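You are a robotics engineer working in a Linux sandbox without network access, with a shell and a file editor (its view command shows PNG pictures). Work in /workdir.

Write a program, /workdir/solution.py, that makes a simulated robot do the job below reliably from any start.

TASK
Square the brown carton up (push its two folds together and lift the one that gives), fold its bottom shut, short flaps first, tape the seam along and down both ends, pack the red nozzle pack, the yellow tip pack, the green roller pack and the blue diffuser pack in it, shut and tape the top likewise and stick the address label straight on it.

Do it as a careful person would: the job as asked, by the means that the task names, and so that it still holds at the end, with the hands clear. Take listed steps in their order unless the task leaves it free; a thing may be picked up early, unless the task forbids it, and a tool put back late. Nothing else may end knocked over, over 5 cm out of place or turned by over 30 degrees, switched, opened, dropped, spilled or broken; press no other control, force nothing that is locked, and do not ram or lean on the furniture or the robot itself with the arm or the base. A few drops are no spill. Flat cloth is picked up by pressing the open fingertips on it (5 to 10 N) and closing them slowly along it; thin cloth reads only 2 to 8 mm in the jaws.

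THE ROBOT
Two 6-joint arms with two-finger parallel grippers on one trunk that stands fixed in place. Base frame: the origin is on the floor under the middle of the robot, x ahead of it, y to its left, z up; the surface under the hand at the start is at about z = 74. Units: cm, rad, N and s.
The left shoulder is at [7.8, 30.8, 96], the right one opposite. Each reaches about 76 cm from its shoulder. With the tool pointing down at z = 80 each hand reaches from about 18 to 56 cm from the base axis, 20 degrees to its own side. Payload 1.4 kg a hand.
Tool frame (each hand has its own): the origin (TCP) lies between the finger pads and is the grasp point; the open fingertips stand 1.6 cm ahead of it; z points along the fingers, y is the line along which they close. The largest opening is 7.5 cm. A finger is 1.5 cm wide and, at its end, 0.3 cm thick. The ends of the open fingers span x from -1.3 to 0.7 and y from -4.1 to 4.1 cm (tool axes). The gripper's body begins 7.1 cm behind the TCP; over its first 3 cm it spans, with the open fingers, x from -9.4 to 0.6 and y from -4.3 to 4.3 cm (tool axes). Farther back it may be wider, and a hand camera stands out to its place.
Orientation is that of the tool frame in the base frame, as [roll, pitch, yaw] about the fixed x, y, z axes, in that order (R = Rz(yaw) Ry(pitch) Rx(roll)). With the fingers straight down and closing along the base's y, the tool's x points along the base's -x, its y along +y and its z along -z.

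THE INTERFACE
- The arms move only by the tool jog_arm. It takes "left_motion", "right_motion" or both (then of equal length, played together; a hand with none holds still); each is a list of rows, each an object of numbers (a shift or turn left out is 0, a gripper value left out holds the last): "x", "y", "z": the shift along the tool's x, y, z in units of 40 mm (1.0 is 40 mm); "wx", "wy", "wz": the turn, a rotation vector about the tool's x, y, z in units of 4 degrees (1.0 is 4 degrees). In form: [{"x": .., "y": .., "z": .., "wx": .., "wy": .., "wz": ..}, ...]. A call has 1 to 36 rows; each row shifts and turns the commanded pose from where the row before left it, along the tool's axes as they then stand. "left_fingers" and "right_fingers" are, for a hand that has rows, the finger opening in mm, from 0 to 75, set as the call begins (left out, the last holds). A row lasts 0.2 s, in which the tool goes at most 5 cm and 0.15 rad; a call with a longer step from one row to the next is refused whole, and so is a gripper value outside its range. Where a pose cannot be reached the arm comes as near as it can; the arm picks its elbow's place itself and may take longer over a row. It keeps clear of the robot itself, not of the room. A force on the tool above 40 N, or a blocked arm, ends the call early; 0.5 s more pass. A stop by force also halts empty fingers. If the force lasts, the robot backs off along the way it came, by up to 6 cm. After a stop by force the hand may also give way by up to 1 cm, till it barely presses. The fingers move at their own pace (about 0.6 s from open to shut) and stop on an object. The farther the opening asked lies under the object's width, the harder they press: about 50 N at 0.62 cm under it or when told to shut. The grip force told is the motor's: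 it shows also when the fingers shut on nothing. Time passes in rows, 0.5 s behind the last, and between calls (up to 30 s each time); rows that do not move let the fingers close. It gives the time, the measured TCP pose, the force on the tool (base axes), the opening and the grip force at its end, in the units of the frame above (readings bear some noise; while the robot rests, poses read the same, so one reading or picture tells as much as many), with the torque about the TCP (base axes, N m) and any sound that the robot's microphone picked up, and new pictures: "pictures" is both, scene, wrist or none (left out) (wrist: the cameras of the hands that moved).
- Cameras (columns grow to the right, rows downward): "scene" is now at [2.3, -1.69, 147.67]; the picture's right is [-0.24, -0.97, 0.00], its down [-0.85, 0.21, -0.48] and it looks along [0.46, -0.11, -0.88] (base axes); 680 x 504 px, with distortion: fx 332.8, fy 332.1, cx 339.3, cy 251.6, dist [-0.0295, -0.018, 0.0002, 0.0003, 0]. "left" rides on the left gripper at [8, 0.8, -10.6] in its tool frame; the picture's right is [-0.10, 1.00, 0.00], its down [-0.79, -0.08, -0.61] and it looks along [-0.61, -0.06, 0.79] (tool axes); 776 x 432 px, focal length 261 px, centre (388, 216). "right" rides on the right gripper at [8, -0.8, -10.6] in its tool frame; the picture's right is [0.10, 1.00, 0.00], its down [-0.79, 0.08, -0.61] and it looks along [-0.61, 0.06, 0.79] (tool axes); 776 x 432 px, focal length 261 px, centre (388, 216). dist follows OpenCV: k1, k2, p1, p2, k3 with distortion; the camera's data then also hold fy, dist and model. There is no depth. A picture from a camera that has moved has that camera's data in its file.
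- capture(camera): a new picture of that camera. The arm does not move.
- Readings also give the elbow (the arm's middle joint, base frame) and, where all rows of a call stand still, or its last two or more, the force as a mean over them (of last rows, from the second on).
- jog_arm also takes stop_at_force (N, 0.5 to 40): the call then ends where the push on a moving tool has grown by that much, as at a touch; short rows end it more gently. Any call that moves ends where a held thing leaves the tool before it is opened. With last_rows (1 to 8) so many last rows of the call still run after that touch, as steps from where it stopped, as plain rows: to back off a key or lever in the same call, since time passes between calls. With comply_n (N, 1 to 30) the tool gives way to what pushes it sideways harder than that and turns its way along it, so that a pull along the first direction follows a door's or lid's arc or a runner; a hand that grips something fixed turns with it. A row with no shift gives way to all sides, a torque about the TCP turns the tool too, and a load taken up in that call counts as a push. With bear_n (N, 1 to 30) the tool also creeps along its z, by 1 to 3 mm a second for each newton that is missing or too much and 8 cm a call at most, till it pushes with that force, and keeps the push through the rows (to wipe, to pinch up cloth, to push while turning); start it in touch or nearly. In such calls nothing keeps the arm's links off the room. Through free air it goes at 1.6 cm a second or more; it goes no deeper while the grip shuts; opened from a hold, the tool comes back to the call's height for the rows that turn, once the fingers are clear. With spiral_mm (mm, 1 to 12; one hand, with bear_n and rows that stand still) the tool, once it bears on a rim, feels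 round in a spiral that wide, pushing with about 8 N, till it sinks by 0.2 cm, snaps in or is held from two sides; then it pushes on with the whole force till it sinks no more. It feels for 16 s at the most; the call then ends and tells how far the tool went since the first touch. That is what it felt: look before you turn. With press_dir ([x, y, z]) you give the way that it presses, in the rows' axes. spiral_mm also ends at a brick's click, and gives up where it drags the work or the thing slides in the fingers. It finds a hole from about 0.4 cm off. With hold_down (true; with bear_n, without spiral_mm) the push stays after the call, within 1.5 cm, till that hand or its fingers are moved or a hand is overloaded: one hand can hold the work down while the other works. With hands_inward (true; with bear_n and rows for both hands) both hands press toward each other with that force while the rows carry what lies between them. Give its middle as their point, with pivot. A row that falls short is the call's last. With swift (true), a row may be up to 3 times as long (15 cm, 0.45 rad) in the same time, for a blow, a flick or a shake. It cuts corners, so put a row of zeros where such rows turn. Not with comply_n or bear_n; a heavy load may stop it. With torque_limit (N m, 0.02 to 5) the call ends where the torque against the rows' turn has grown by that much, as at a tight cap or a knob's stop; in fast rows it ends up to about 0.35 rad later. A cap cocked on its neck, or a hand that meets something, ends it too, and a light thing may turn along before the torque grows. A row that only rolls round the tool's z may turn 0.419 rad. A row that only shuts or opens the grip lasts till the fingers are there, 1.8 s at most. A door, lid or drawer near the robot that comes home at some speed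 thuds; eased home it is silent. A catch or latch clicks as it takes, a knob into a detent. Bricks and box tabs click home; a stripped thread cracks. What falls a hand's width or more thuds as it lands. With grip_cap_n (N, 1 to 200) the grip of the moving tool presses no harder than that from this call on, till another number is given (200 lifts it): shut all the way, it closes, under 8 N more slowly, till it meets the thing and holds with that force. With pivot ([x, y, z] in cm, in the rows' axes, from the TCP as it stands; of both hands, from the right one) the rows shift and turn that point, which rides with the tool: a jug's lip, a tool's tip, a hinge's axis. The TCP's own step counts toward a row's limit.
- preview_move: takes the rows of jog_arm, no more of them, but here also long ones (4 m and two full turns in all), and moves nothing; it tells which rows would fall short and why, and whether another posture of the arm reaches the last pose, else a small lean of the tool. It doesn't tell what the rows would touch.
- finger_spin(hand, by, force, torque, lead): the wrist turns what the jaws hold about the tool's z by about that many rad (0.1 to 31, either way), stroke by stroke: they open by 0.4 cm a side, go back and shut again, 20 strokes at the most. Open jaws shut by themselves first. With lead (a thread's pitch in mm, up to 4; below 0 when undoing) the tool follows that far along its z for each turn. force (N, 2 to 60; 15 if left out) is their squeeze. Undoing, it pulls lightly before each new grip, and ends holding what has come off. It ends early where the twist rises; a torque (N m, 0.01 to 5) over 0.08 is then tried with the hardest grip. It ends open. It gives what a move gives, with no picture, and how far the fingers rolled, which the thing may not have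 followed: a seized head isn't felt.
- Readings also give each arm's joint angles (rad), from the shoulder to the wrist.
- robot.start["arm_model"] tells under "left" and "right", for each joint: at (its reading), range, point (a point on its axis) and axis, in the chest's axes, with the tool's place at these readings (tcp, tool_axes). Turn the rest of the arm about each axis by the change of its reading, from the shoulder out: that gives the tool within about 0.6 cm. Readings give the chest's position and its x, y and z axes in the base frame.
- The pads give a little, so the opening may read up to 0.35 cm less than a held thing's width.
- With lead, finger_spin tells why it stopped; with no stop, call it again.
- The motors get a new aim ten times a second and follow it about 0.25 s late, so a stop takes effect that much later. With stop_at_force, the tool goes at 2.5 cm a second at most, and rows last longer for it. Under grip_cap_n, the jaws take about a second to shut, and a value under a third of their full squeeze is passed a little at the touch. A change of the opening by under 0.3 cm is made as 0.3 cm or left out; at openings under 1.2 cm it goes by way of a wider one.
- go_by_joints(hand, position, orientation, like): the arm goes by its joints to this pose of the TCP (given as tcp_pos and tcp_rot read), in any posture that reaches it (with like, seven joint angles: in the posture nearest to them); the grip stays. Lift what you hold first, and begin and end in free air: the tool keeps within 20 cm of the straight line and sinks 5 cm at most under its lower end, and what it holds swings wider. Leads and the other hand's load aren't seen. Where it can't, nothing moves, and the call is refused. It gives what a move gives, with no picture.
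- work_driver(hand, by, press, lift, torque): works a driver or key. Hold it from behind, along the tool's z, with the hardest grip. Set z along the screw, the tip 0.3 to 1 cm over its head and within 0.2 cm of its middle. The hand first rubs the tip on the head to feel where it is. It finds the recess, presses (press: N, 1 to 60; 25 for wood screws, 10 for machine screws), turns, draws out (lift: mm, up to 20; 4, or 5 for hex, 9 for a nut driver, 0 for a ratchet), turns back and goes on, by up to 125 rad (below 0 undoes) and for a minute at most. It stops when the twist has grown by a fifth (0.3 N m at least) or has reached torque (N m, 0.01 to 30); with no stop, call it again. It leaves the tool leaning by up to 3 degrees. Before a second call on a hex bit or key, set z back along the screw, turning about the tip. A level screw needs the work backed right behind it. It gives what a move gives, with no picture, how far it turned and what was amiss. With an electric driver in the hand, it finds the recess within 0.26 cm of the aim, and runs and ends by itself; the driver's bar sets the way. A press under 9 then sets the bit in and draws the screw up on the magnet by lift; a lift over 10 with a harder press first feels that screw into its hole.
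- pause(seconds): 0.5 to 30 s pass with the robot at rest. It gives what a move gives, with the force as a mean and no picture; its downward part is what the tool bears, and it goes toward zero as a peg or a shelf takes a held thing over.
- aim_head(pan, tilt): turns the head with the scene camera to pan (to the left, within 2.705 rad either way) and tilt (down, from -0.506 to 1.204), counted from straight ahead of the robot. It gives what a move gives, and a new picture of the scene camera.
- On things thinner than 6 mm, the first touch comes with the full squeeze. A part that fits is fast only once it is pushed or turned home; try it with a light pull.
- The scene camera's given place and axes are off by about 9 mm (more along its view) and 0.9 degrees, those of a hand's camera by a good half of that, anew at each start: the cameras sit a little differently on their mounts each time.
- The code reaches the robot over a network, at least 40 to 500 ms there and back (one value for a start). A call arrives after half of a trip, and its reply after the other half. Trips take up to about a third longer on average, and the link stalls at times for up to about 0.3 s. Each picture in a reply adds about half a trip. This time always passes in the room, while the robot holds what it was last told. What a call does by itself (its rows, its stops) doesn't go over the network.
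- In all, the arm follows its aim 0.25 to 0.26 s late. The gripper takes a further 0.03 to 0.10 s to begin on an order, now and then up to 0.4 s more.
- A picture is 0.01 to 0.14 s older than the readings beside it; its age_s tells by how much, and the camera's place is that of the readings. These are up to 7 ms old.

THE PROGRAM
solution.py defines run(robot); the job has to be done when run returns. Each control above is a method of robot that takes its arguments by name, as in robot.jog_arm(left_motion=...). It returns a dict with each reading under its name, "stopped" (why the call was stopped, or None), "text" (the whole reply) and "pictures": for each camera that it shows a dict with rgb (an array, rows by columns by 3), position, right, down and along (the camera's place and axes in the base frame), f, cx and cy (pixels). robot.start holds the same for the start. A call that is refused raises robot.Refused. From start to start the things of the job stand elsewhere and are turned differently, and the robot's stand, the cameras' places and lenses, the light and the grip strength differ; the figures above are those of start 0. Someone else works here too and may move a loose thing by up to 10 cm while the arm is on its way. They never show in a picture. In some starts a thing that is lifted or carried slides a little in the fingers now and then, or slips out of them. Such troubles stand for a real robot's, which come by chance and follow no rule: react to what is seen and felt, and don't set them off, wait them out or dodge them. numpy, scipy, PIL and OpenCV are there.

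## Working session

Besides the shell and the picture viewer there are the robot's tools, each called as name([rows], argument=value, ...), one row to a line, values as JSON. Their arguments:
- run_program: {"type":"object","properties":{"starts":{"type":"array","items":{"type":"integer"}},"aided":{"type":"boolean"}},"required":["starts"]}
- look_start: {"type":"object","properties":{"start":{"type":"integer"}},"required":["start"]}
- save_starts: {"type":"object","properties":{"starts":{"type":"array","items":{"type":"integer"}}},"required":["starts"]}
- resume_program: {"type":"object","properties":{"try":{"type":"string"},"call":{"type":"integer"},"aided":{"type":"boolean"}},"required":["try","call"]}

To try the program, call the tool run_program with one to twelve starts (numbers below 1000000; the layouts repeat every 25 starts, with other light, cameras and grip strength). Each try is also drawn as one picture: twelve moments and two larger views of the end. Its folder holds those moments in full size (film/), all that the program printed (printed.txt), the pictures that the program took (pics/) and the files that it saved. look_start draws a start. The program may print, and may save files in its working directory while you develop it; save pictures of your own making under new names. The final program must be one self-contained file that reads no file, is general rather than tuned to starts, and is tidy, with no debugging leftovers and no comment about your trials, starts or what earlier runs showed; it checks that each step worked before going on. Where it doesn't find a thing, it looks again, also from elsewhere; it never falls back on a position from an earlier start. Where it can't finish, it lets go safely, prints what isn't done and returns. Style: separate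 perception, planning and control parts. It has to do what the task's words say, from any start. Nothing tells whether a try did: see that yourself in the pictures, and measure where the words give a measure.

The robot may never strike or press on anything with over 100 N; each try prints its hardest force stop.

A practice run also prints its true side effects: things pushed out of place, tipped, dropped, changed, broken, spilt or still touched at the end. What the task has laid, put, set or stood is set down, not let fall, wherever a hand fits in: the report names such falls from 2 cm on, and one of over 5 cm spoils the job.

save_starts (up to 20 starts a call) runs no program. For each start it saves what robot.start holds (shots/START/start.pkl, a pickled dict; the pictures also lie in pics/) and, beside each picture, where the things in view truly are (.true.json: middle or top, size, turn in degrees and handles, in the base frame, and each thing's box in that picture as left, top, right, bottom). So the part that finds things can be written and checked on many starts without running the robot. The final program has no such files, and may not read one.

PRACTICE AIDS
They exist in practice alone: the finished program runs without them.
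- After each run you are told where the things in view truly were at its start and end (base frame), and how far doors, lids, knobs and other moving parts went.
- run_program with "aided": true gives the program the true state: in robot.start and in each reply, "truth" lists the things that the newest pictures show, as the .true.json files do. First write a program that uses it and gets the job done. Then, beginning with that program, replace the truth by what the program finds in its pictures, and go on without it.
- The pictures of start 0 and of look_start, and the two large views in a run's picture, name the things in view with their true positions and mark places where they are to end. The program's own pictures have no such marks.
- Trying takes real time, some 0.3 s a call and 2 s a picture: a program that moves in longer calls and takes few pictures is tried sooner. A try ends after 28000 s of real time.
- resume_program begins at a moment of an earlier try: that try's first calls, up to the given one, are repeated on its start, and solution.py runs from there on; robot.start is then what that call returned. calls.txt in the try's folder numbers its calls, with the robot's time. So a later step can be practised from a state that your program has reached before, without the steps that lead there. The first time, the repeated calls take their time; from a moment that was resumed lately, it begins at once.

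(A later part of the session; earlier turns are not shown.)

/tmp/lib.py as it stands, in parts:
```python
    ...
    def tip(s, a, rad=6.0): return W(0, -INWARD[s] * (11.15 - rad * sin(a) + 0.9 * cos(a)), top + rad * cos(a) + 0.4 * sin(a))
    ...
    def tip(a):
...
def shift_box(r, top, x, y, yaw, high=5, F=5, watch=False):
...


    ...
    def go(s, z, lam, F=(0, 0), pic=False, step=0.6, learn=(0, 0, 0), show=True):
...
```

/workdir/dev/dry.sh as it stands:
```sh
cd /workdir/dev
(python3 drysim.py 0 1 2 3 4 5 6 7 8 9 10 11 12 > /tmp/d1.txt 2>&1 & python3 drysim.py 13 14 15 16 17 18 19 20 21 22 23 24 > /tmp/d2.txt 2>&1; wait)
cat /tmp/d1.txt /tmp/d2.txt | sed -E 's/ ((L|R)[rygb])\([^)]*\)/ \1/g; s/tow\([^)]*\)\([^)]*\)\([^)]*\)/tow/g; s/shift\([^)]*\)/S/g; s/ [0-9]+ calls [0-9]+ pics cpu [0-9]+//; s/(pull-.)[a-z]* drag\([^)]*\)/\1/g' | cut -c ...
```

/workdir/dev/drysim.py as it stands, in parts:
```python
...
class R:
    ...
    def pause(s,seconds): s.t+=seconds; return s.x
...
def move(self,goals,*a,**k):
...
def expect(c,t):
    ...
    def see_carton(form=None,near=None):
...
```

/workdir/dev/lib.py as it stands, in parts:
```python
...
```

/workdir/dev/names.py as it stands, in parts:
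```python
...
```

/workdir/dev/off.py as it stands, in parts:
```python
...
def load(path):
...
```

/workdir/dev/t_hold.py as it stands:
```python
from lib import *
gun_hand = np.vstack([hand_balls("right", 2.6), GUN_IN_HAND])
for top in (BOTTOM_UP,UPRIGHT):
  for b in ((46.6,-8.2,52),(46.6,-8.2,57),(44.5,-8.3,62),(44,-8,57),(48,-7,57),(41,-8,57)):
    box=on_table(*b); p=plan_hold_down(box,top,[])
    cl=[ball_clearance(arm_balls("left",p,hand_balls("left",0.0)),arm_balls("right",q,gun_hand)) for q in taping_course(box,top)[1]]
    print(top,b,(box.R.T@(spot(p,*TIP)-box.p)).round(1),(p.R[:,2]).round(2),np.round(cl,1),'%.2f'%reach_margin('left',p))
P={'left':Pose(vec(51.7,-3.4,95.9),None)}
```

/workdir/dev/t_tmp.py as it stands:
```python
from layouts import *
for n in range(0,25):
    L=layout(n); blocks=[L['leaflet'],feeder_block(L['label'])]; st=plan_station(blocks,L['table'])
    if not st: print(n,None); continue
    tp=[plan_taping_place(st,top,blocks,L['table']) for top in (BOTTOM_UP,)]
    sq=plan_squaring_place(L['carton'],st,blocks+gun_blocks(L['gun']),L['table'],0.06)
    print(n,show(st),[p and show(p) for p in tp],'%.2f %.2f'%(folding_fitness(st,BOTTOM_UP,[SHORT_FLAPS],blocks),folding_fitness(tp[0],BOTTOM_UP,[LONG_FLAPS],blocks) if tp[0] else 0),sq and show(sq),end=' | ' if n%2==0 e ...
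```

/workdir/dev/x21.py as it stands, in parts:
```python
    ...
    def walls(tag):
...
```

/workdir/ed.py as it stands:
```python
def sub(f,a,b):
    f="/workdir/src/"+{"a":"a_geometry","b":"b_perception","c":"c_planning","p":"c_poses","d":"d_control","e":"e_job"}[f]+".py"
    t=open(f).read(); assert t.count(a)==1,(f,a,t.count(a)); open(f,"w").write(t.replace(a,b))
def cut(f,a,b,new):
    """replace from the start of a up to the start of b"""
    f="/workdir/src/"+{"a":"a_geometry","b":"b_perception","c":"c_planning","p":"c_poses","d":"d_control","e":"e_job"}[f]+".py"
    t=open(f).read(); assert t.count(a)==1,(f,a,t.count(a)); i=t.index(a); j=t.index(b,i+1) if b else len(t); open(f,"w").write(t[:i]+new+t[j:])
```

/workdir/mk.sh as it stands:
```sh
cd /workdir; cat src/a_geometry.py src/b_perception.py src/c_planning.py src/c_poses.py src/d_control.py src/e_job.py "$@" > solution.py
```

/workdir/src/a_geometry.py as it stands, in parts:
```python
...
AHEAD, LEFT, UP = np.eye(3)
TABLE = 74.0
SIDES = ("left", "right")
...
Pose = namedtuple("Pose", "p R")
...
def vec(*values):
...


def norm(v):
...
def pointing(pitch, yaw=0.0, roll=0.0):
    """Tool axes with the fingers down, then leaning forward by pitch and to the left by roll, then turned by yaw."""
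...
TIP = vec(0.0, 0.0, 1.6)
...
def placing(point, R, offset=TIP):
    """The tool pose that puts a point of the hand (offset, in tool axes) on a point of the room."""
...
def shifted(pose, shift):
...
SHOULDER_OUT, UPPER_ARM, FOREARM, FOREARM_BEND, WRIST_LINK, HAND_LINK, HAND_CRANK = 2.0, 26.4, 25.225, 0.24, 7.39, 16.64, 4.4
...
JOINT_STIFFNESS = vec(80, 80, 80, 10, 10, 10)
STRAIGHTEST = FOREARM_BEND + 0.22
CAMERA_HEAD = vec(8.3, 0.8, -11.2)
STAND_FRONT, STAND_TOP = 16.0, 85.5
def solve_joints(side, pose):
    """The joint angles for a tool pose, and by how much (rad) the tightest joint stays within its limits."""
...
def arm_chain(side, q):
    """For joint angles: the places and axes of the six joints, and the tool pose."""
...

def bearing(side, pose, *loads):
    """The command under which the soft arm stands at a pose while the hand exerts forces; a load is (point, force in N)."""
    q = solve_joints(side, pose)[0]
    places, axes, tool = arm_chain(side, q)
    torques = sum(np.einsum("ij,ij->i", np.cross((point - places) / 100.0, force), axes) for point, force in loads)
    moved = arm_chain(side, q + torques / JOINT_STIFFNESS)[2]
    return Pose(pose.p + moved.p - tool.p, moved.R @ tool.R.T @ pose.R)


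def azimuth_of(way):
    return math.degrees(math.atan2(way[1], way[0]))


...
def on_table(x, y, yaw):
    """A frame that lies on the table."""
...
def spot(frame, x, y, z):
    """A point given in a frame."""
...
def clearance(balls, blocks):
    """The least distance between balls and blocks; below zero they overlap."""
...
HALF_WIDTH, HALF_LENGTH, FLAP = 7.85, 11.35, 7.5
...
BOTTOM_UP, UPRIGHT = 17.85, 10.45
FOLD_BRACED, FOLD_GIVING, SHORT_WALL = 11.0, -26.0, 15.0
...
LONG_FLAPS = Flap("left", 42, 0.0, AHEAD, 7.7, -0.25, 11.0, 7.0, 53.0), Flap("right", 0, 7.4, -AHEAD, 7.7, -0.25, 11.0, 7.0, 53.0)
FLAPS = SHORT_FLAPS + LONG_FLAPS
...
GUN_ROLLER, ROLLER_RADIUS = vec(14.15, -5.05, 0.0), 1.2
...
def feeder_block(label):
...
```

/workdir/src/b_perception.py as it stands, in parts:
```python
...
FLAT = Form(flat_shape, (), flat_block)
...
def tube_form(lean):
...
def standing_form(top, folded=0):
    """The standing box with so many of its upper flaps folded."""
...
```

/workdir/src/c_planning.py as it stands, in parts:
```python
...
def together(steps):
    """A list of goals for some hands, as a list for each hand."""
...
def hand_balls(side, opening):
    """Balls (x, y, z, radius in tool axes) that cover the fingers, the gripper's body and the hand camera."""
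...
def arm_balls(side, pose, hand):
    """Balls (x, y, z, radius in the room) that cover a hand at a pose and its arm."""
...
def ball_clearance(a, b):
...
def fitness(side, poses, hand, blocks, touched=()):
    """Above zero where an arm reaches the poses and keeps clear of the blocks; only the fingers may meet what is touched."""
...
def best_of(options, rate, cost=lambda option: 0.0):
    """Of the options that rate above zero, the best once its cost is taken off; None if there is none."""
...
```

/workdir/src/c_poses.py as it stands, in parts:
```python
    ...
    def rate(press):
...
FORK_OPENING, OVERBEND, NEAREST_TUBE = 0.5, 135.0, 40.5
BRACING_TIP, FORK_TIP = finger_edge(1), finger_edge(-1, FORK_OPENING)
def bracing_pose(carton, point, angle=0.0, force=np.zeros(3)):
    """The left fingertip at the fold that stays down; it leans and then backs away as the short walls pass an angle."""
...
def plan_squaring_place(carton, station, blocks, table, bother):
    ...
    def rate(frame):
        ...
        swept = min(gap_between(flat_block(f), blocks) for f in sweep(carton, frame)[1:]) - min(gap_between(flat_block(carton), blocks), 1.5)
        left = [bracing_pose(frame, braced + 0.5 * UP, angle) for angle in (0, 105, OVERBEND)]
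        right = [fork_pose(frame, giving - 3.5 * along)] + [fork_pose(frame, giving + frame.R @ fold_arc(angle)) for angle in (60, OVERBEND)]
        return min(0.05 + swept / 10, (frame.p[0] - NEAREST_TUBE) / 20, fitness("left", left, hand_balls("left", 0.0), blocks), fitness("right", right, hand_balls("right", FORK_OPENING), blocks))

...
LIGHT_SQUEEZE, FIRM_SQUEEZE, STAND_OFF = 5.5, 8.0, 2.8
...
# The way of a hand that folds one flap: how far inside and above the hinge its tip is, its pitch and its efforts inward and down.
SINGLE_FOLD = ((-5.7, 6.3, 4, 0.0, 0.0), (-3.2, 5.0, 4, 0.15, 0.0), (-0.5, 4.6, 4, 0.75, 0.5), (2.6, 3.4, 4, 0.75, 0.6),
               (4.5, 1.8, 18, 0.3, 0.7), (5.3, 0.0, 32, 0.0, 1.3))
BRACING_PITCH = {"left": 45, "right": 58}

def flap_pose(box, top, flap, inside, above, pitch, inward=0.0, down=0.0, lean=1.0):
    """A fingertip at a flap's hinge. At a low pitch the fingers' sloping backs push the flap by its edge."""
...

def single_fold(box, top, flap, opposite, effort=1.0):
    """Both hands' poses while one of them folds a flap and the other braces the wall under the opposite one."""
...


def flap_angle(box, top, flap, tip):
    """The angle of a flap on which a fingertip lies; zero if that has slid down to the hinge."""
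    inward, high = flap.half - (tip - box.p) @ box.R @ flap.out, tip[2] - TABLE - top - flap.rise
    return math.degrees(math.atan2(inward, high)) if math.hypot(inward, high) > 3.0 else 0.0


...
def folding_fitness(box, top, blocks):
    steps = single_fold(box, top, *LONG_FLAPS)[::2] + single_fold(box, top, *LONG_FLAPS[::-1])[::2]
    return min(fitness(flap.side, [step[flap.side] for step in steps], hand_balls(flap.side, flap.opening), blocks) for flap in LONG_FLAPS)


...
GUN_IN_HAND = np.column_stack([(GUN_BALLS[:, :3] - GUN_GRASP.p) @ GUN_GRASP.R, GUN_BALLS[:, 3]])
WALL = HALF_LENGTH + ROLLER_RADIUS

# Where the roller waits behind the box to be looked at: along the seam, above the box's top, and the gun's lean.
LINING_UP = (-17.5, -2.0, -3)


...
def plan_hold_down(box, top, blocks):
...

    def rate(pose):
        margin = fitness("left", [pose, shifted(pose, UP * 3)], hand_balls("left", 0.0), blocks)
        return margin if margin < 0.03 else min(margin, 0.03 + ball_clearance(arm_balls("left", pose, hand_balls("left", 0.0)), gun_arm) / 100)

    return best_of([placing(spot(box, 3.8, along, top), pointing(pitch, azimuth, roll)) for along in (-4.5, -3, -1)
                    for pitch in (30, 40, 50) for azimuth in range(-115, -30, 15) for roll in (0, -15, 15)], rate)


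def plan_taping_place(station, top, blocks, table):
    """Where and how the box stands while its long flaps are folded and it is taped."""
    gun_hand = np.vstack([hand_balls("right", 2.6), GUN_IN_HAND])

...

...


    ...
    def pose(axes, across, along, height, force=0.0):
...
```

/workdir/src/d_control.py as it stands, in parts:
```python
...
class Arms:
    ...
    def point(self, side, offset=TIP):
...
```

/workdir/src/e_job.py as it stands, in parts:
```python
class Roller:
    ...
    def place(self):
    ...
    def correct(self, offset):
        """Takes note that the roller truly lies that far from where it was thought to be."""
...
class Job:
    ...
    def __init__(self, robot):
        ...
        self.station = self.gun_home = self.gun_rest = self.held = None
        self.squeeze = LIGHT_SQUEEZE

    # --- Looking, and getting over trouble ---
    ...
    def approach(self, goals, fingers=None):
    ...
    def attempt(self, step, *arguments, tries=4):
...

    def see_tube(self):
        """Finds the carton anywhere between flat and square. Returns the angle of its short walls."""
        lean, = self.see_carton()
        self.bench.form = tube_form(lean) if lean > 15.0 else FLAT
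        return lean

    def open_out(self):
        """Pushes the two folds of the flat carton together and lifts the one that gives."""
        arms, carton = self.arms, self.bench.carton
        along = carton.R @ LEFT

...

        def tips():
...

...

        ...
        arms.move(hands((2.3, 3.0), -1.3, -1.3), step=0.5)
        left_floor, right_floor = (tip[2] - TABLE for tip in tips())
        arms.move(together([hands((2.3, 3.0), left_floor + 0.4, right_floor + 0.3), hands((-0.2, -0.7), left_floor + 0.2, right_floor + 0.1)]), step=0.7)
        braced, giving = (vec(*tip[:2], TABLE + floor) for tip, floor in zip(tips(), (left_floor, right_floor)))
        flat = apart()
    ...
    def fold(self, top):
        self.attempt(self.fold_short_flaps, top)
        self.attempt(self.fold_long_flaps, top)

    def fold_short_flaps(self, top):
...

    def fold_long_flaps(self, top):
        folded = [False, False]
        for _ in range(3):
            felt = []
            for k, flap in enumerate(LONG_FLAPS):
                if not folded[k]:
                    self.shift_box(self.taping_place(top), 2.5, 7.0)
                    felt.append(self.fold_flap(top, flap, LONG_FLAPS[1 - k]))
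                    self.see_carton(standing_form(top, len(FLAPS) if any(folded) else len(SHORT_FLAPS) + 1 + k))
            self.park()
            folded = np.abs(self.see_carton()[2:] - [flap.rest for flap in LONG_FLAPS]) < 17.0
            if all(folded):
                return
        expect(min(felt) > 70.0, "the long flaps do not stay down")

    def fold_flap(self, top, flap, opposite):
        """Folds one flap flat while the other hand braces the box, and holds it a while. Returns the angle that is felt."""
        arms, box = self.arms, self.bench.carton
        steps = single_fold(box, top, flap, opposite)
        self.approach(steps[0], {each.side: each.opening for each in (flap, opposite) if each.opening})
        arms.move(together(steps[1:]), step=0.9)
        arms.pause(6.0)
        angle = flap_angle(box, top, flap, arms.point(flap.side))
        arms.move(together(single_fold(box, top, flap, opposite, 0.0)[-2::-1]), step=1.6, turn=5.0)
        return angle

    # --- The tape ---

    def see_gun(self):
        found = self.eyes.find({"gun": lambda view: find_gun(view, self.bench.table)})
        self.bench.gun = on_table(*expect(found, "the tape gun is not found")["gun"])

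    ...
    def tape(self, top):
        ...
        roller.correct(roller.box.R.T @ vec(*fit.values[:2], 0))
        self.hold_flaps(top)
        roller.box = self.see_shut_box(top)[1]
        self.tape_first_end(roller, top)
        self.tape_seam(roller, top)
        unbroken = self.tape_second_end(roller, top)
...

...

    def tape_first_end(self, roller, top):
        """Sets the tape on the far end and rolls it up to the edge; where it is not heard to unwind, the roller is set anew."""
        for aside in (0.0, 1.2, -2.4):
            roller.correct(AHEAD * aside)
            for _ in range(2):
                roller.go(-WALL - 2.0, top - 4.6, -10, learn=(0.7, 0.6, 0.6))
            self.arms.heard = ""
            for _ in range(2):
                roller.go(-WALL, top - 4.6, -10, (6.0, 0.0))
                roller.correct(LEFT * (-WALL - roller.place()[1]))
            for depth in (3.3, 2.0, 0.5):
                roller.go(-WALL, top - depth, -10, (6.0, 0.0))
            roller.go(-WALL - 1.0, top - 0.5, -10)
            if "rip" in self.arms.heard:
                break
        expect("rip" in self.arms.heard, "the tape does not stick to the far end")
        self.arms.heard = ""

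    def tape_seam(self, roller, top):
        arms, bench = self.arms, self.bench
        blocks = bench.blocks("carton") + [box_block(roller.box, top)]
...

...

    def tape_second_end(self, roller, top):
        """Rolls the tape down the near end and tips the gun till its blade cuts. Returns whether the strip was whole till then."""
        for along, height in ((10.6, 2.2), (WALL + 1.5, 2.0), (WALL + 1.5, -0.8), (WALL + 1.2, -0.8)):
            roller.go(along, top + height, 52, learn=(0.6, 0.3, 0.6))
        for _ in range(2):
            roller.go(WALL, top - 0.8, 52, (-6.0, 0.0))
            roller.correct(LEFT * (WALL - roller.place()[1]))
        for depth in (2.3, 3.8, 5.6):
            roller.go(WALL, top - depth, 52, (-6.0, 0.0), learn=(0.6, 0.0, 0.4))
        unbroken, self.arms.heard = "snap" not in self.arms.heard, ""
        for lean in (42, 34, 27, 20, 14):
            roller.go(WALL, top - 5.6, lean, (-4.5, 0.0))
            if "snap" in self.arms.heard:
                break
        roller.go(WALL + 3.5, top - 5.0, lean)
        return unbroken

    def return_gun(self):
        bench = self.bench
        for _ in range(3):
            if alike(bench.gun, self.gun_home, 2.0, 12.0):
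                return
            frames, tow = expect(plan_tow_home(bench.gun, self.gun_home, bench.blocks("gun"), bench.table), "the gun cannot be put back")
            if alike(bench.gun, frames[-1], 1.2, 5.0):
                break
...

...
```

View /workdir/v/m.png

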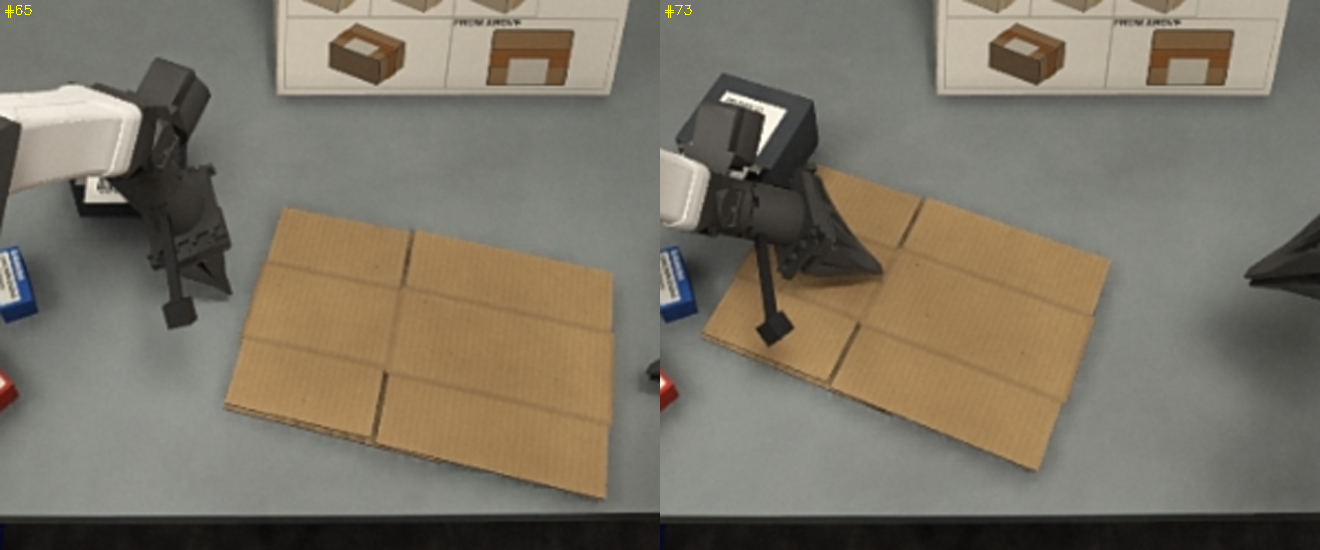

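```bash
cd /workdir/dev; sed -n 20,48p ../src/c_planning.py; cat > /tmp/t.py <<'EOF'
from lib import *
log={e[0]:e for e in pickle.load(open('/workdir/runs/104_start4/log.pkl','rb'))}
lab=on_table(59.0,13.0,0); fb=feeder_block(lab)
for n in (64,66,67,68):
    x=log[n][3]; P=Pose(np.array(x['left_tcp_pos']),Rotation.from_euler('xyz',x['left_tcp_rot']).as_matrix())
    B=arm_balls('left',P,hand_balls('left',0.0)); c=[clearance(b[None],[fb]) for b in B]; k=np.argmin(c)
    print(n,'%.1f'%c[k],B[k],P.R.T@(B[k,:3]-P.p))
c=on_table(43,-11.4,-14.6)
for a in (0,105,135): print(a,fitness('left',[bracing_pose(c,spot(c,0,FOLD_BRACED,0.5),a)],hand_balls('left',0.0),[fb]))
print([t for t in log[73][3]['truth'] if 'feeder' in t['name']], [t for e in log.values() for t in e[3].get('truth') or [] if 'feeder' in t['name']][0])
EOF
cp /tmp/t.py t_tmp.py; python3 t_tmp.py; grep find_label ../runs/104_start4/trace.txt | head -3
```

```text
@functools.lru_cache(maxsize=64)
def hand_balls(side, opening):
    """Balls (x, y, z, radius in tool axes) that cover the fingers, the gripper's body and the hand camera."""
    balls = []
    for back in np.linspace(0.0, 8.7, 7):
        for x in np.linspace(0.6, -0.7 - back, 2 + int(back / 2)):
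            for y in (opening / 2, opening / 2 + min(FINGER_THICKNESS + 0.25 * back, 2.2)):
                balls += [(x, y, 1.6 - back, 0.0), (x, -y, 1.6 - back, 0.0)]
    balls += [(x, y, -8.6, 1.5) for x in (-8.0, -5.6, -3.2, -0.8) for y in (-3.0, 0.0, 3.0)]
    balls += [(-HAND_CRANK, 0.0, z, 3.3) for z in (-11.5, -14.0, -16.6)]
    y = -0.8 * INWARD[side]
    return np.array(balls + [(2.0, y, -11.5, 1.0), (4.5, y, -11.5, 1.0), (8.3, y, -11.2, 2.0)])


def arm_balls(side, pose, hand):
    """Balls (x, y, z, radius in the room) that cover a hand at a pose and its arm."""
    places, axes, _ = arm_chain(side, solve_joints(side, pose)[0])
    shoulder, elbow, wrist, bend = places[1:5]
    links = [np.r_[end + (elbow - end) * t, 4.0] for end in (wrist, shoulder) for t in (0.0, 0.25, 0.5, 0.75)]
    links += [np.r_[point - 5.5 * INWARD[side] * axes[4], 3.5] for point in (bend, (bend + wrist) / 2)]
    return np.vstack([np.column_stack([pose.p + hand[:, :3] @ pose.R.T, hand[:, 3]]), links, np.r_[elbow, 4.0]])


def ball_clearance(a, b):
    a, b = a[a[:, 3] > 0], np.vstack([b[b[:, 3] > 0], b[b[:, 3] == 0][::3]])
    return (np.linalg.norm(a[:, None, :3] - b[None, :, :3], axis=2) - a[:, None, 3] - b[None, :, 3]).min()

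64 2.5 [53.95  9.11 83.27  0.  ] [-9.4  2.2 -7.1]
66 2.0 [54.33  8.99 82.96  0.  ] [-9.4  2.2 -7.1]
67 3.0 [53.39  6.68 83.3   0.  ] [-9.4  2.2 -7.1]
68 3.2 [52.76  6.14 82.32  0.  ] [-9.4  2.2 -7.1]
0 0.11656492888244858
105 0.11774645193454343
135 0.01156960792917371
[{'name': 'label feeder', 'centre': [64.6, 18.1, 77.7], 'size': [12.0, 11.8, 7.5], 'yaw': -112.0, 'tilt': 0, 'foot_top_z': [74.0, 81.5]}] {'name': 'label feeder', 'centre': [61.6, 13.0, 77.7], 'size': [12.0, 11.8, 7.5], 'yaw': -90.0, 'tilt': 0, 'foot_top_z': [74.0, 81.5]}
    find_label  [59.1 12.9 -0.1] misfit 0.01 seen 1.00
    find_label  [59.1 12.9  0. ] misfit 0.01 seen 1.00
    find_label  [ 62.2  18.9 -21.9] misfit 0.02 seen 1.00
```

```bash
cd /workdir; cp -r src src_bak8; cat > /tmp/e1.py <<'EOF'
from ed import sub,cut
sub('c','''    balls += [(-HAND_CRANK, 0.0, z, 3.3)''','''    balls += [(-9.4, y, -7.1, 0.0) for y in (-4.3, 4.3)]
    balls += [(-HAND_CRANK, 0.0, z, 3.3)''')
sub('a','''STRAIGHTEST = FOREARM_BEND + 0.22
''','''STRAIGHTEST, MOST_LAG = FOREARM_BEND + 0.22, 10.0
''')
cut('a','def bearing(','def azimuth_of','''def bearing(side, pose, *loads):
    """The command under which the soft arm stands at a pose while the hand exerts forces; a load is (point, force in N).
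    The forces are lessened where the hand would lag so far that the arm counts as blocked."""
    q = solve_joints(side, pose)[0]
    places, axes, tool = arm_chain(side, q)
    torques = sum(np.einsum("ij,ij->i", np.cross((point - places) / 100.0, force), axes) for point, force in loads)
    lag = norm(arm_chain(side, q + torques / JOINT_STIFFNESS)[2].p - tool.p)
    moved = arm_chain(side, q + torques / JOINT_STIFFNESS * MOST_LAG / max(lag, MOST_LAG))[2]
    return Pose(pose.p + moved.p - tool.p, moved.R @ tool.R.T @ pose.R)


''')
sub('p','''for angle in (0, 105, OVERBEND)]
''','''for angle in (0, 105, OVERBEND)] + [bracing_pose(frame, braced + 2.5 * along)]
''')
cut('p','SINGLE_FOLD = ','BRACING_PITCH','''SINGLE_FOLD = ((-5.7, 6.3, 4, 0.0, 0.0), (-3.2, 5.2, 4, 0.15, 0.0), (0.0, 5.0, 4, 0.75, 0.3), (2.8, 4.7, 6, 0.95, 0.4),
               (4.2, 3.7, 12, 0.8, 0.6), (5.2, 2.1, 22, 0.45, 0.85), (5.5, 0.0, 32, 0.1, 1.3))
''')
cut('p','def single_fold','def flap_angle','''def single_fold(box, top, flap, opposite, step, push=0.0, slid=0.0):
    """Both hands' poses at a step of folding one flap, with a further push and the box slid that far, while the other hand
    braces the wall under the opposite flap."""
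    inside, above, pitch, inward, down = step
    return {flap.side: flap_pose(box, top, flap, inside + slid, above, pitch, inward + push, down),
            opposite.side: flap_pose(box, top, opposite, -0.8 if inward else -3.8, -2.2, BRACING_PITCH[opposite.side], inward + push, 0.0,
                                     1.4 if opposite.lean > 30 else 1.0)}


def from_hinge(box, top, flap, tip):
    """How far inside and above a flap's hinge a fingertip is."""
    return vec(flap.half - (tip - box.p) @ box.R @ flap.out, tip[2] - TABLE - top - flap.rise)


''')
sub('p','''    inward, high = flap.half - (tip - box.p) @ box.R @ flap.out, tip[2] - TABLE - top - flap.rise
    return math.degrees(math.atan2(inward, high)) if math.hypot(inward, high) > 3.0 else 0.0''','''    inside, above = from_hinge(box, top, flap, tip)
    return math.degrees(math.atan2(inside, above)) if math.hypot(inside, above) > 3.0 else 0.0''')
sub('p','''    steps = single_fold(box, top, *LONG_FLAPS)[::2] + single_fold(box, top, *LONG_FLAPS[::-1])[::2]
''','''    steps = [single_fold(box, top, *pair, step) for pair in (LONG_FLAPS, LONG_FLAPS[::-1]) for step in SINGLE_FOLD[::3]]
''')
cut('p','    def rate(pose):\n        margin = fitness("left", [pose, shifted(pose, UP * 3)]','def plan_taping_place','''    def rate(pose):
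        margin = fitness("left", [pose, shifted(pose, UP * 3)], hand_balls("left", 0.0), blocks)
        apart = ball_clearance(arm_balls("left", pose, hand_balls("left", 0.0)), gun_arm) if margin > 0.03 else 0.0
        return min(margin, 0.03 + min(apart, 4.0) / 40)

    poses = [placing(spot(box, across, along, top), pointing(pitch, azimuth, roll)) for across in (0.5, 2.0, 3.8) for along in (-6, -4.5, -3)
             for pitch in (30, 40, 50) for azimuth in range(-115, -30, 15) for roll in (0, -15)]
    return best_of(poses, rate, lambda pose: 0.006 * (spot(pose, *TIP) - box.p) @ box.R @ AHEAD + 0.03 * (1 + pose.R[2, 2]))


''')
cut('e','    def fold_long_flaps','    # --- The tape ---','''    def fold_long_flaps(self, top):
        while self.unfolded:
            self.shift_box(self.taping_place(top), 3.5, 11.0)
            self.fold_flap(top, *LONG_FLAPS[::1 if len(self.unfolded) == 2 else -1])
            self.unfolded.pop(0)
            self.see_carton(standing_form(top, len(FLAPS) - len(self.unfolded)))

    def fold_flap(self, top, flap, opposite):
        """Folds one flap flat, pushing the harder the more the fingertip lags, while the other hand braces the box."""
        arms, push, slid = self.arms, 0.0, 0.0
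        hands = functools.partial(single_fold, self.bench.carton, top, flap, opposite)
        self.approach(hands(SINGLE_FOLD[0]), {each.side: each.opening for each in (flap, opposite)})
        arms.move(together([hands(step) for step in SINGLE_FOLD[1:3]]), step=0.9)
        for step in SINGLE_FOLD[3:]:
            for _ in range(4):
                arms.move(hands(step, push, slid), step=0.9)
                (inside, above), (braced, _) = (from_hinge(self.bench.carton, top, each, arms.point(each.side)) for each in (flap, opposite))
                slid = float(np.clip(-0.5 - braced, -2.5, 2.5))
                lag = step[0] + slid - inside
                push = float(np.clip(push + 1.4 * lag / flap.force, -0.3, 1.0))
                if lag < 1.1:
                    break
            push *= 0.6
        folded = inside - slid > 3.4 and above < 1.8
        if folded:
            arms.pause(6.0)
        arms.move(together([hands((*step[:3], 0.0, 0.0), 0.0, slid) for step in SINGLE_FOLD[-2::-1]]), step=1.6, turn=5.0, fingers=dict.fromkeys(SIDES, 0.0))
        expect(folded, "a flap does not fold")

''')
sub('e','''        self.attempt(self.fold_long_flaps, top)
''','''        self.unfolded = list(LONG_FLAPS)
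        self.attempt(self.fold_long_flaps, top)
''')
sub('e','''        self.squeeze = LIGHT_SQUEEZE
''','''        self.squeeze, self.unfolded = LIGHT_SQUEEZE, []
''')
sub('e','''        self.shift_box(self.taping_place(top), 2.5, 7.0)
        self.take_gun()''','''        self.fold_long_flaps(top)
        self.shift_box(self.taping_place(top), 2.5, 7.0)
        self.take_gun()''')
sub('e','''        self.hold_flaps(top)
        roller.box = self.see_shut_box(top)[1]
        self.tape_first_end(roller, top)
''','''        self.unfolded = list(LONG_FLAPS)
        self.hold_flaps(top)
        roller.box = self.see_shut_box(top)[1]
        self.tape_first_end(roller, top)
        self.unfolded = []
''')
cut('e','    def tape_first_end','    def tape_seam','''    def tape_first_end(self, roller, top):
        """Sets the tape on the far end and rolls it up to the edge; where it is not heard to unwind, the roller is set anew."""
        start = top - TAPE_DOWN[top] + 0.6
        for aside in (0.0, 1.2, -2.4):
            roller.correct(AHEAD * aside)
            for _ in range(2):
                roller.go(-WALL - 2.0, start, -10, learn=(0.7, 0.6, 0.6))
            self.arms.heard = ""
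            for _ in range(2):
                roller.go(-WALL, start, -10, (6.0, 0.0))
                roller.correct(LEFT * (-WALL - roller.place()[1]))
            for height in np.linspace(start, top - 0.5, 4)[1:]:
                roller.go(-WALL, height, -10, (6.0, 0.0))
            roller.go(-WALL - 1.0, top - 0.5, -10)
            if "rip" in self.arms.heard:
                break
        expect("rip" in self.arms.heard, "the tape does not stick to the far end")
        self.arms.heard = ""

''')
cut('e','    def tape_second_end','    def return_gun','''    def tape_second_end(self, roller, top):
        """Rolls the tape down the near end and tips the gun till its blade cuts. Returns whether the strip was whole till then."""
        start, end = top - 1.4, top - TAPE_DOWN[top]
        for along, height in ((10.6, top + 2.2), (WALL + 1.5, top + 2.0), (WALL + 1.5, start)):
            roller.go(along, height, 52, learn=(0.6, 0.3, 0.6))
        for _ in range(3):
            roller.go(WALL + 1.2, start, 52, learn=(0.6, 0.3, 0.6))
            roller.go(WALL, start, 52, (-5.5, 0.0))
            before, roller.box = roller.box, self.see_shut_box(top)[1]
            if abs((spot(before, 0, WALL, 0) - roller.box.p) @ roller.box.R @ AHEAD) < 0.7:
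                break
        roller.correct(LEFT * np.clip(WALL - roller.place()[1], -2.0, 2.0))
        unbroken = "snap" not in self.arms.heard
        for height in np.linspace(start, end, 4)[1:]:
            roller.go(WALL, height, 52, (-5.5, 0.0), learn=(0.6, 0.0, 0.4))
        self.arms.heard = ""
        for lean in (42, 34, 27, 20, 14):
            roller.go(WALL, end, lean, (-4.5, 0.0))
            if "snap" in self.arms.heard:
                break
        roller.go(WALL + 3.5, end + 0.6, lean)
        return unbroken

''')
sub('p','''WALL = HALF_LENGTH + ROLLER_RADIUS
''','''WALL = HALF_LENGTH + ROLLER_RADIUS

# How far down the ends the roller goes, by the box's height; the second strip stops short of the first.
TAPE_DOWN = {BOTTOM_UP: 5.2, UPRIGHT: 4.5}
''')
cut('e','    def see_tube','    def open_out','''    def see_tube(self):
        """Finds the carton anywhere between flat and square. Returns the angle of its short walls."""
        lean, = self.see_carton()
        if 15.0 < lean < 150.0:
            self.bench.form = tube_form(lean)
            return lean
        self.see_carton(FLAT)
        return 0.0

''')
sub('e','''        left_floor, right_floor = (tip[2] - TABLE for tip in tips())
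''','''        left_floor, right_floor = (tip[2] - TABLE for tip in tips())
        expect(max(left_floor, right_floor) < 1.6, "a fingertip does not get down to the table")
''')
EOF
PYTHONPATH=/workdir python3 /tmp/e1.py; ./mk.sh; python3 dev/names.py u; cd dev; python3 - <<'EOF'
from lib import *
for f in sorted(glob.glob('/workdir/runs/10[1-4]_*/log.pkl')):
    for n,name,chain,x,aim in pickle.load(open(f,'rb')):
        if chain.startswith('move<open_out'):
            o=[]
            for s,off in (('left',BRACING_TIP),('right',FORK_TIP)):
                o.append((np.array(x[s+'_tcp_pos'])+Rotation.from_euler('xyz',x[s+'_tcp_rot']).as_matrix()@off)[2]-74)
            print(np.round(o,1),end=' '); break
EOF
python3 t_hold.py; time sh dry.sh 260
```

```text
unused ['run']
[-0.2 -0.3] [-0.3 -0.2] [0.3 0.7] [-0.3  0.3] [-0.2 -0.3] [-0.3 -0.2] [0.3 0.7] [-0.3  0.3] [-0.1 -0.3] [-0.3 -0.2] [0.3 0.7] [0.1 0.4] [ 2.1 -0.3] [-0.3  0.3] 17.85 (46.6, -8.2, 52) [ 3.8 -4.5 17.8] [ 0.11 -0.78 -0.62] [3.4 3.2 3.4 3.  3.3] 0.18
17.85 (46.6, -8.2, 57) [ 3.8 -4.5 17.8] [ 0.11 -0.78 -0.62] [4.  5.5 6.3 3.5 5.2] 0.20
17.85 (44.5, -8.3, 62) [ 2.  -6.  17.8] [ 0.11 -0.78 -0.62] [5.  6.5 9.1 4.1 6.5] 0.26
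17.85 (44, -8, 57) [ 2.  -6.  17.8] [ 0.11 -0.78 -0.62] [4.5 5.  6.1 3.7 4.7] 0.29
17.85 (48, -7, 57) [ 3.8 -6.  17.8] [ 0.3  -0.72 -0.62] [3.5 3.7 4.9 2.9 3.5] 0.30
17.85 (41, -8, 57) [ 2.  -4.5 17.8] [-0.1  -0.78 -0.62] [5.3 6.7 7.3 4.3 6.2] 0.28
10.45 (46.6, -8.2, 52) [ 3.8 -6.  10.5] [ 0.11 -0.78 -0.62] [3.5 3.3 4.  3.9 3.8] 0.22
10.45 (46.6, -8.2, 57) [ 3.8 -6.  10.5] [ 0.07 -0.76 -0.64] [4.7 5.5 6.5 4.  5.4] 0.23
10.45 (44.5, -8.3, 62) [ 2.  -4.5 10.5] [-0.1  -0.78 -0.62] [5.3 7.7 9.7 4.4 7.8] 0.19
10.45 (44, -8, 57) [ 2.  -4.5 10.5] [-0.1  -0.78 -0.62] [5.  6.3 7.2 4.  6.2] 0.22
10.45 (48, -7, 57) [ 2.  -6.  10.5] [ 0.11 -0.78 -0.62] [3.6 4.  4.9 3.4 3.8] 0.19
10.45 (41, -8, 57) [ 0.5 -6.  10.5] [ 0.03 -0.67 -0.74] [4.4 5.8 7.4 4.2 5.3] 0.33
0 OK 1039s Ly Lr Lb Lg drag(45,-11,-3) carry[30. -6. 90.][ 0.6  -0.74 -0.31] S tow S roll roll S S tow S
1 OK 986s Lr Lg drag(44,-10,-3) carry[29. -6. 90.][ 0.54 -0.8  -0.28] S tow S roll roll S tow
2 OK 1000s Lr Lg Ly Lb drag(44,-5,-3) carry[29. -1. 90.][ 0.6  -0.74 -0.31] S S roll roll S S
3 OK 1036s Lb Ly Lg Lr drag(44,-11,-3) carry[29. -7. 90.][ 0.6  -0.74 -0.31] S tow S roll roll S tow S
4 OK 979s Lg Ly Rr drag(44,-11,-3) carry[29. -7. 90.][ 0.71 -0.61 -0.36] S S roll roll S
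5 OK 990s Ly Lg carry[28. -8. 90.][ 0.56 -0.77 -0.31] S tow S roll roll S tow
6 OK 1021s Ly Lr Lg Lb drag(45,-9,-3) carry[30. -5. 90.][ 0.56 -0.8  -0.22] S tow go:r -0.09 S roll roll S tow
7 OK 986s Ly Lb Lr drag(41,-9,-3) carry[26. -5. 90.][ 0.62 -0.68 -0.41] S S roll roll S S
8 OK 1019s Ly Lb Lr drag(44,-10,-3) carry[29. -6. 90.][ 0.54 -0.8  -0.28] S tow S roll roll S tow S
9 OK 1069s Lr Ly pull-g Rg Lg drag(43,-12,-3) carry[28. -8. 90.][ 0.54 -0.8  -0.28] S tow S roll roll S S tow
10 OK 1010s Lr Lb Lg drag(44,-11,9) carry[ 28. -10.  90.][ 0.74 -0.6  -0.31] S tow S roll roll S tow
11 OK 996s Lg Lb Lr Ly drag(41,-9,-15) drag:r -0.04 carry[27. -1. 90.][ 0.56 -0.74 -0.36] S S roll roll S S
12 OK 997s Lr Lb drag(44,-10,-3) carry[29. -6. 90.][ 0.54 -0.8  -0.28] S tow S roll roll S tow S
13 OK 990s Ly Lr drag(44,-7,-3) carry[29. -3. 90.][ 0.6  -0.74 -0.31] S tow S roll roll S tow
14 OK 1058s Lr Lb Ly Rg Lg drag(44,-11,-3) carry[29. -7. 90.][ 0.6  -0.74 -0.31] S tow S roll roll S tow S
15 OK 1018s Ly Lb Lg Lr drag(42,-13,9) carry[ 26. -12.  90.][ 0.74 -0.53 -0.41] S S roll roll S S S
16 OK 1061s Ly Lr Lb pull-g Lg drag(47,-7,-3) carry[32. -2. 90.][ 0.5  -0.85 -0.2 ] S tow go:r -0.09 S roll roll S S tow
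17 OK 1047s Ry Ly pull-b Rb Lb drag(45,-11,-3) carry[30. -6. 90.][ 0.6  -0.74 -0.31] S tow S roll roll S S tow
18 OK 1008s Lr Ly Lg drag(44,-6,-3) carry[29. -2. 90.][ 0.54 -0.8  -0.28] S tow S roll roll S tow
19 OK 1064s Lg Ly Lr Rb Lb drag(44,-1,-3) carry[29.  3. 90.][ 0.56 -0.74 -0.37] S tow S roll roll S S tow
20 OK 1005s Lr Lg Lb drag(44,-10,-3) carry[29. -6. 90.][ 0.54 -0.8  -0.28] S tow go:r -0.08 S roll roll S tow S
21 OK 1062s Lg Lr Lb pull-y Ry Ly drag(44,-11,-3) carry[29. -7. 90.][ 0.6  -0.74 -0.31] S tow S roll roll S tow S
22 OK 998s Lr Ly drag(44,-9,-3) carry[29. -5. 90.][ 0.6  -0.74 -0.31] S tow S roll roll S S tow
23 OK 1061s Lr Ly Lg Rb Lb drag(44,-11,-3) carry[29. -7. 90.][ 0.6  -0.74 -0.31] S tow S roll roll S tow S
24 OK 1003s Lb Lr Lg drag(44,-5,-3) carry[29. -1. 90.][ 0.6  -0.74 -0.31] S tow S roll roll S S
real	4m0.599s
user	7m11.830s
sys	0m0.207s
```

```bash
cd /workdir && ./mkdev.py - - && wc -l src/*.py solution.py && ls runs | tail -8
```

```text
   308 src/a_geometry.py
   460 src/b_perception.py
   133 src/c_planning.py
   594 src/c_poses.py
   164 src/d_control.py
   785 src/e_job.py
  2574 solution.py
  5018 total
104_start0
104_start12
104_start2
104_start3
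104_start4
104_start7
105_start0
106_start0
```

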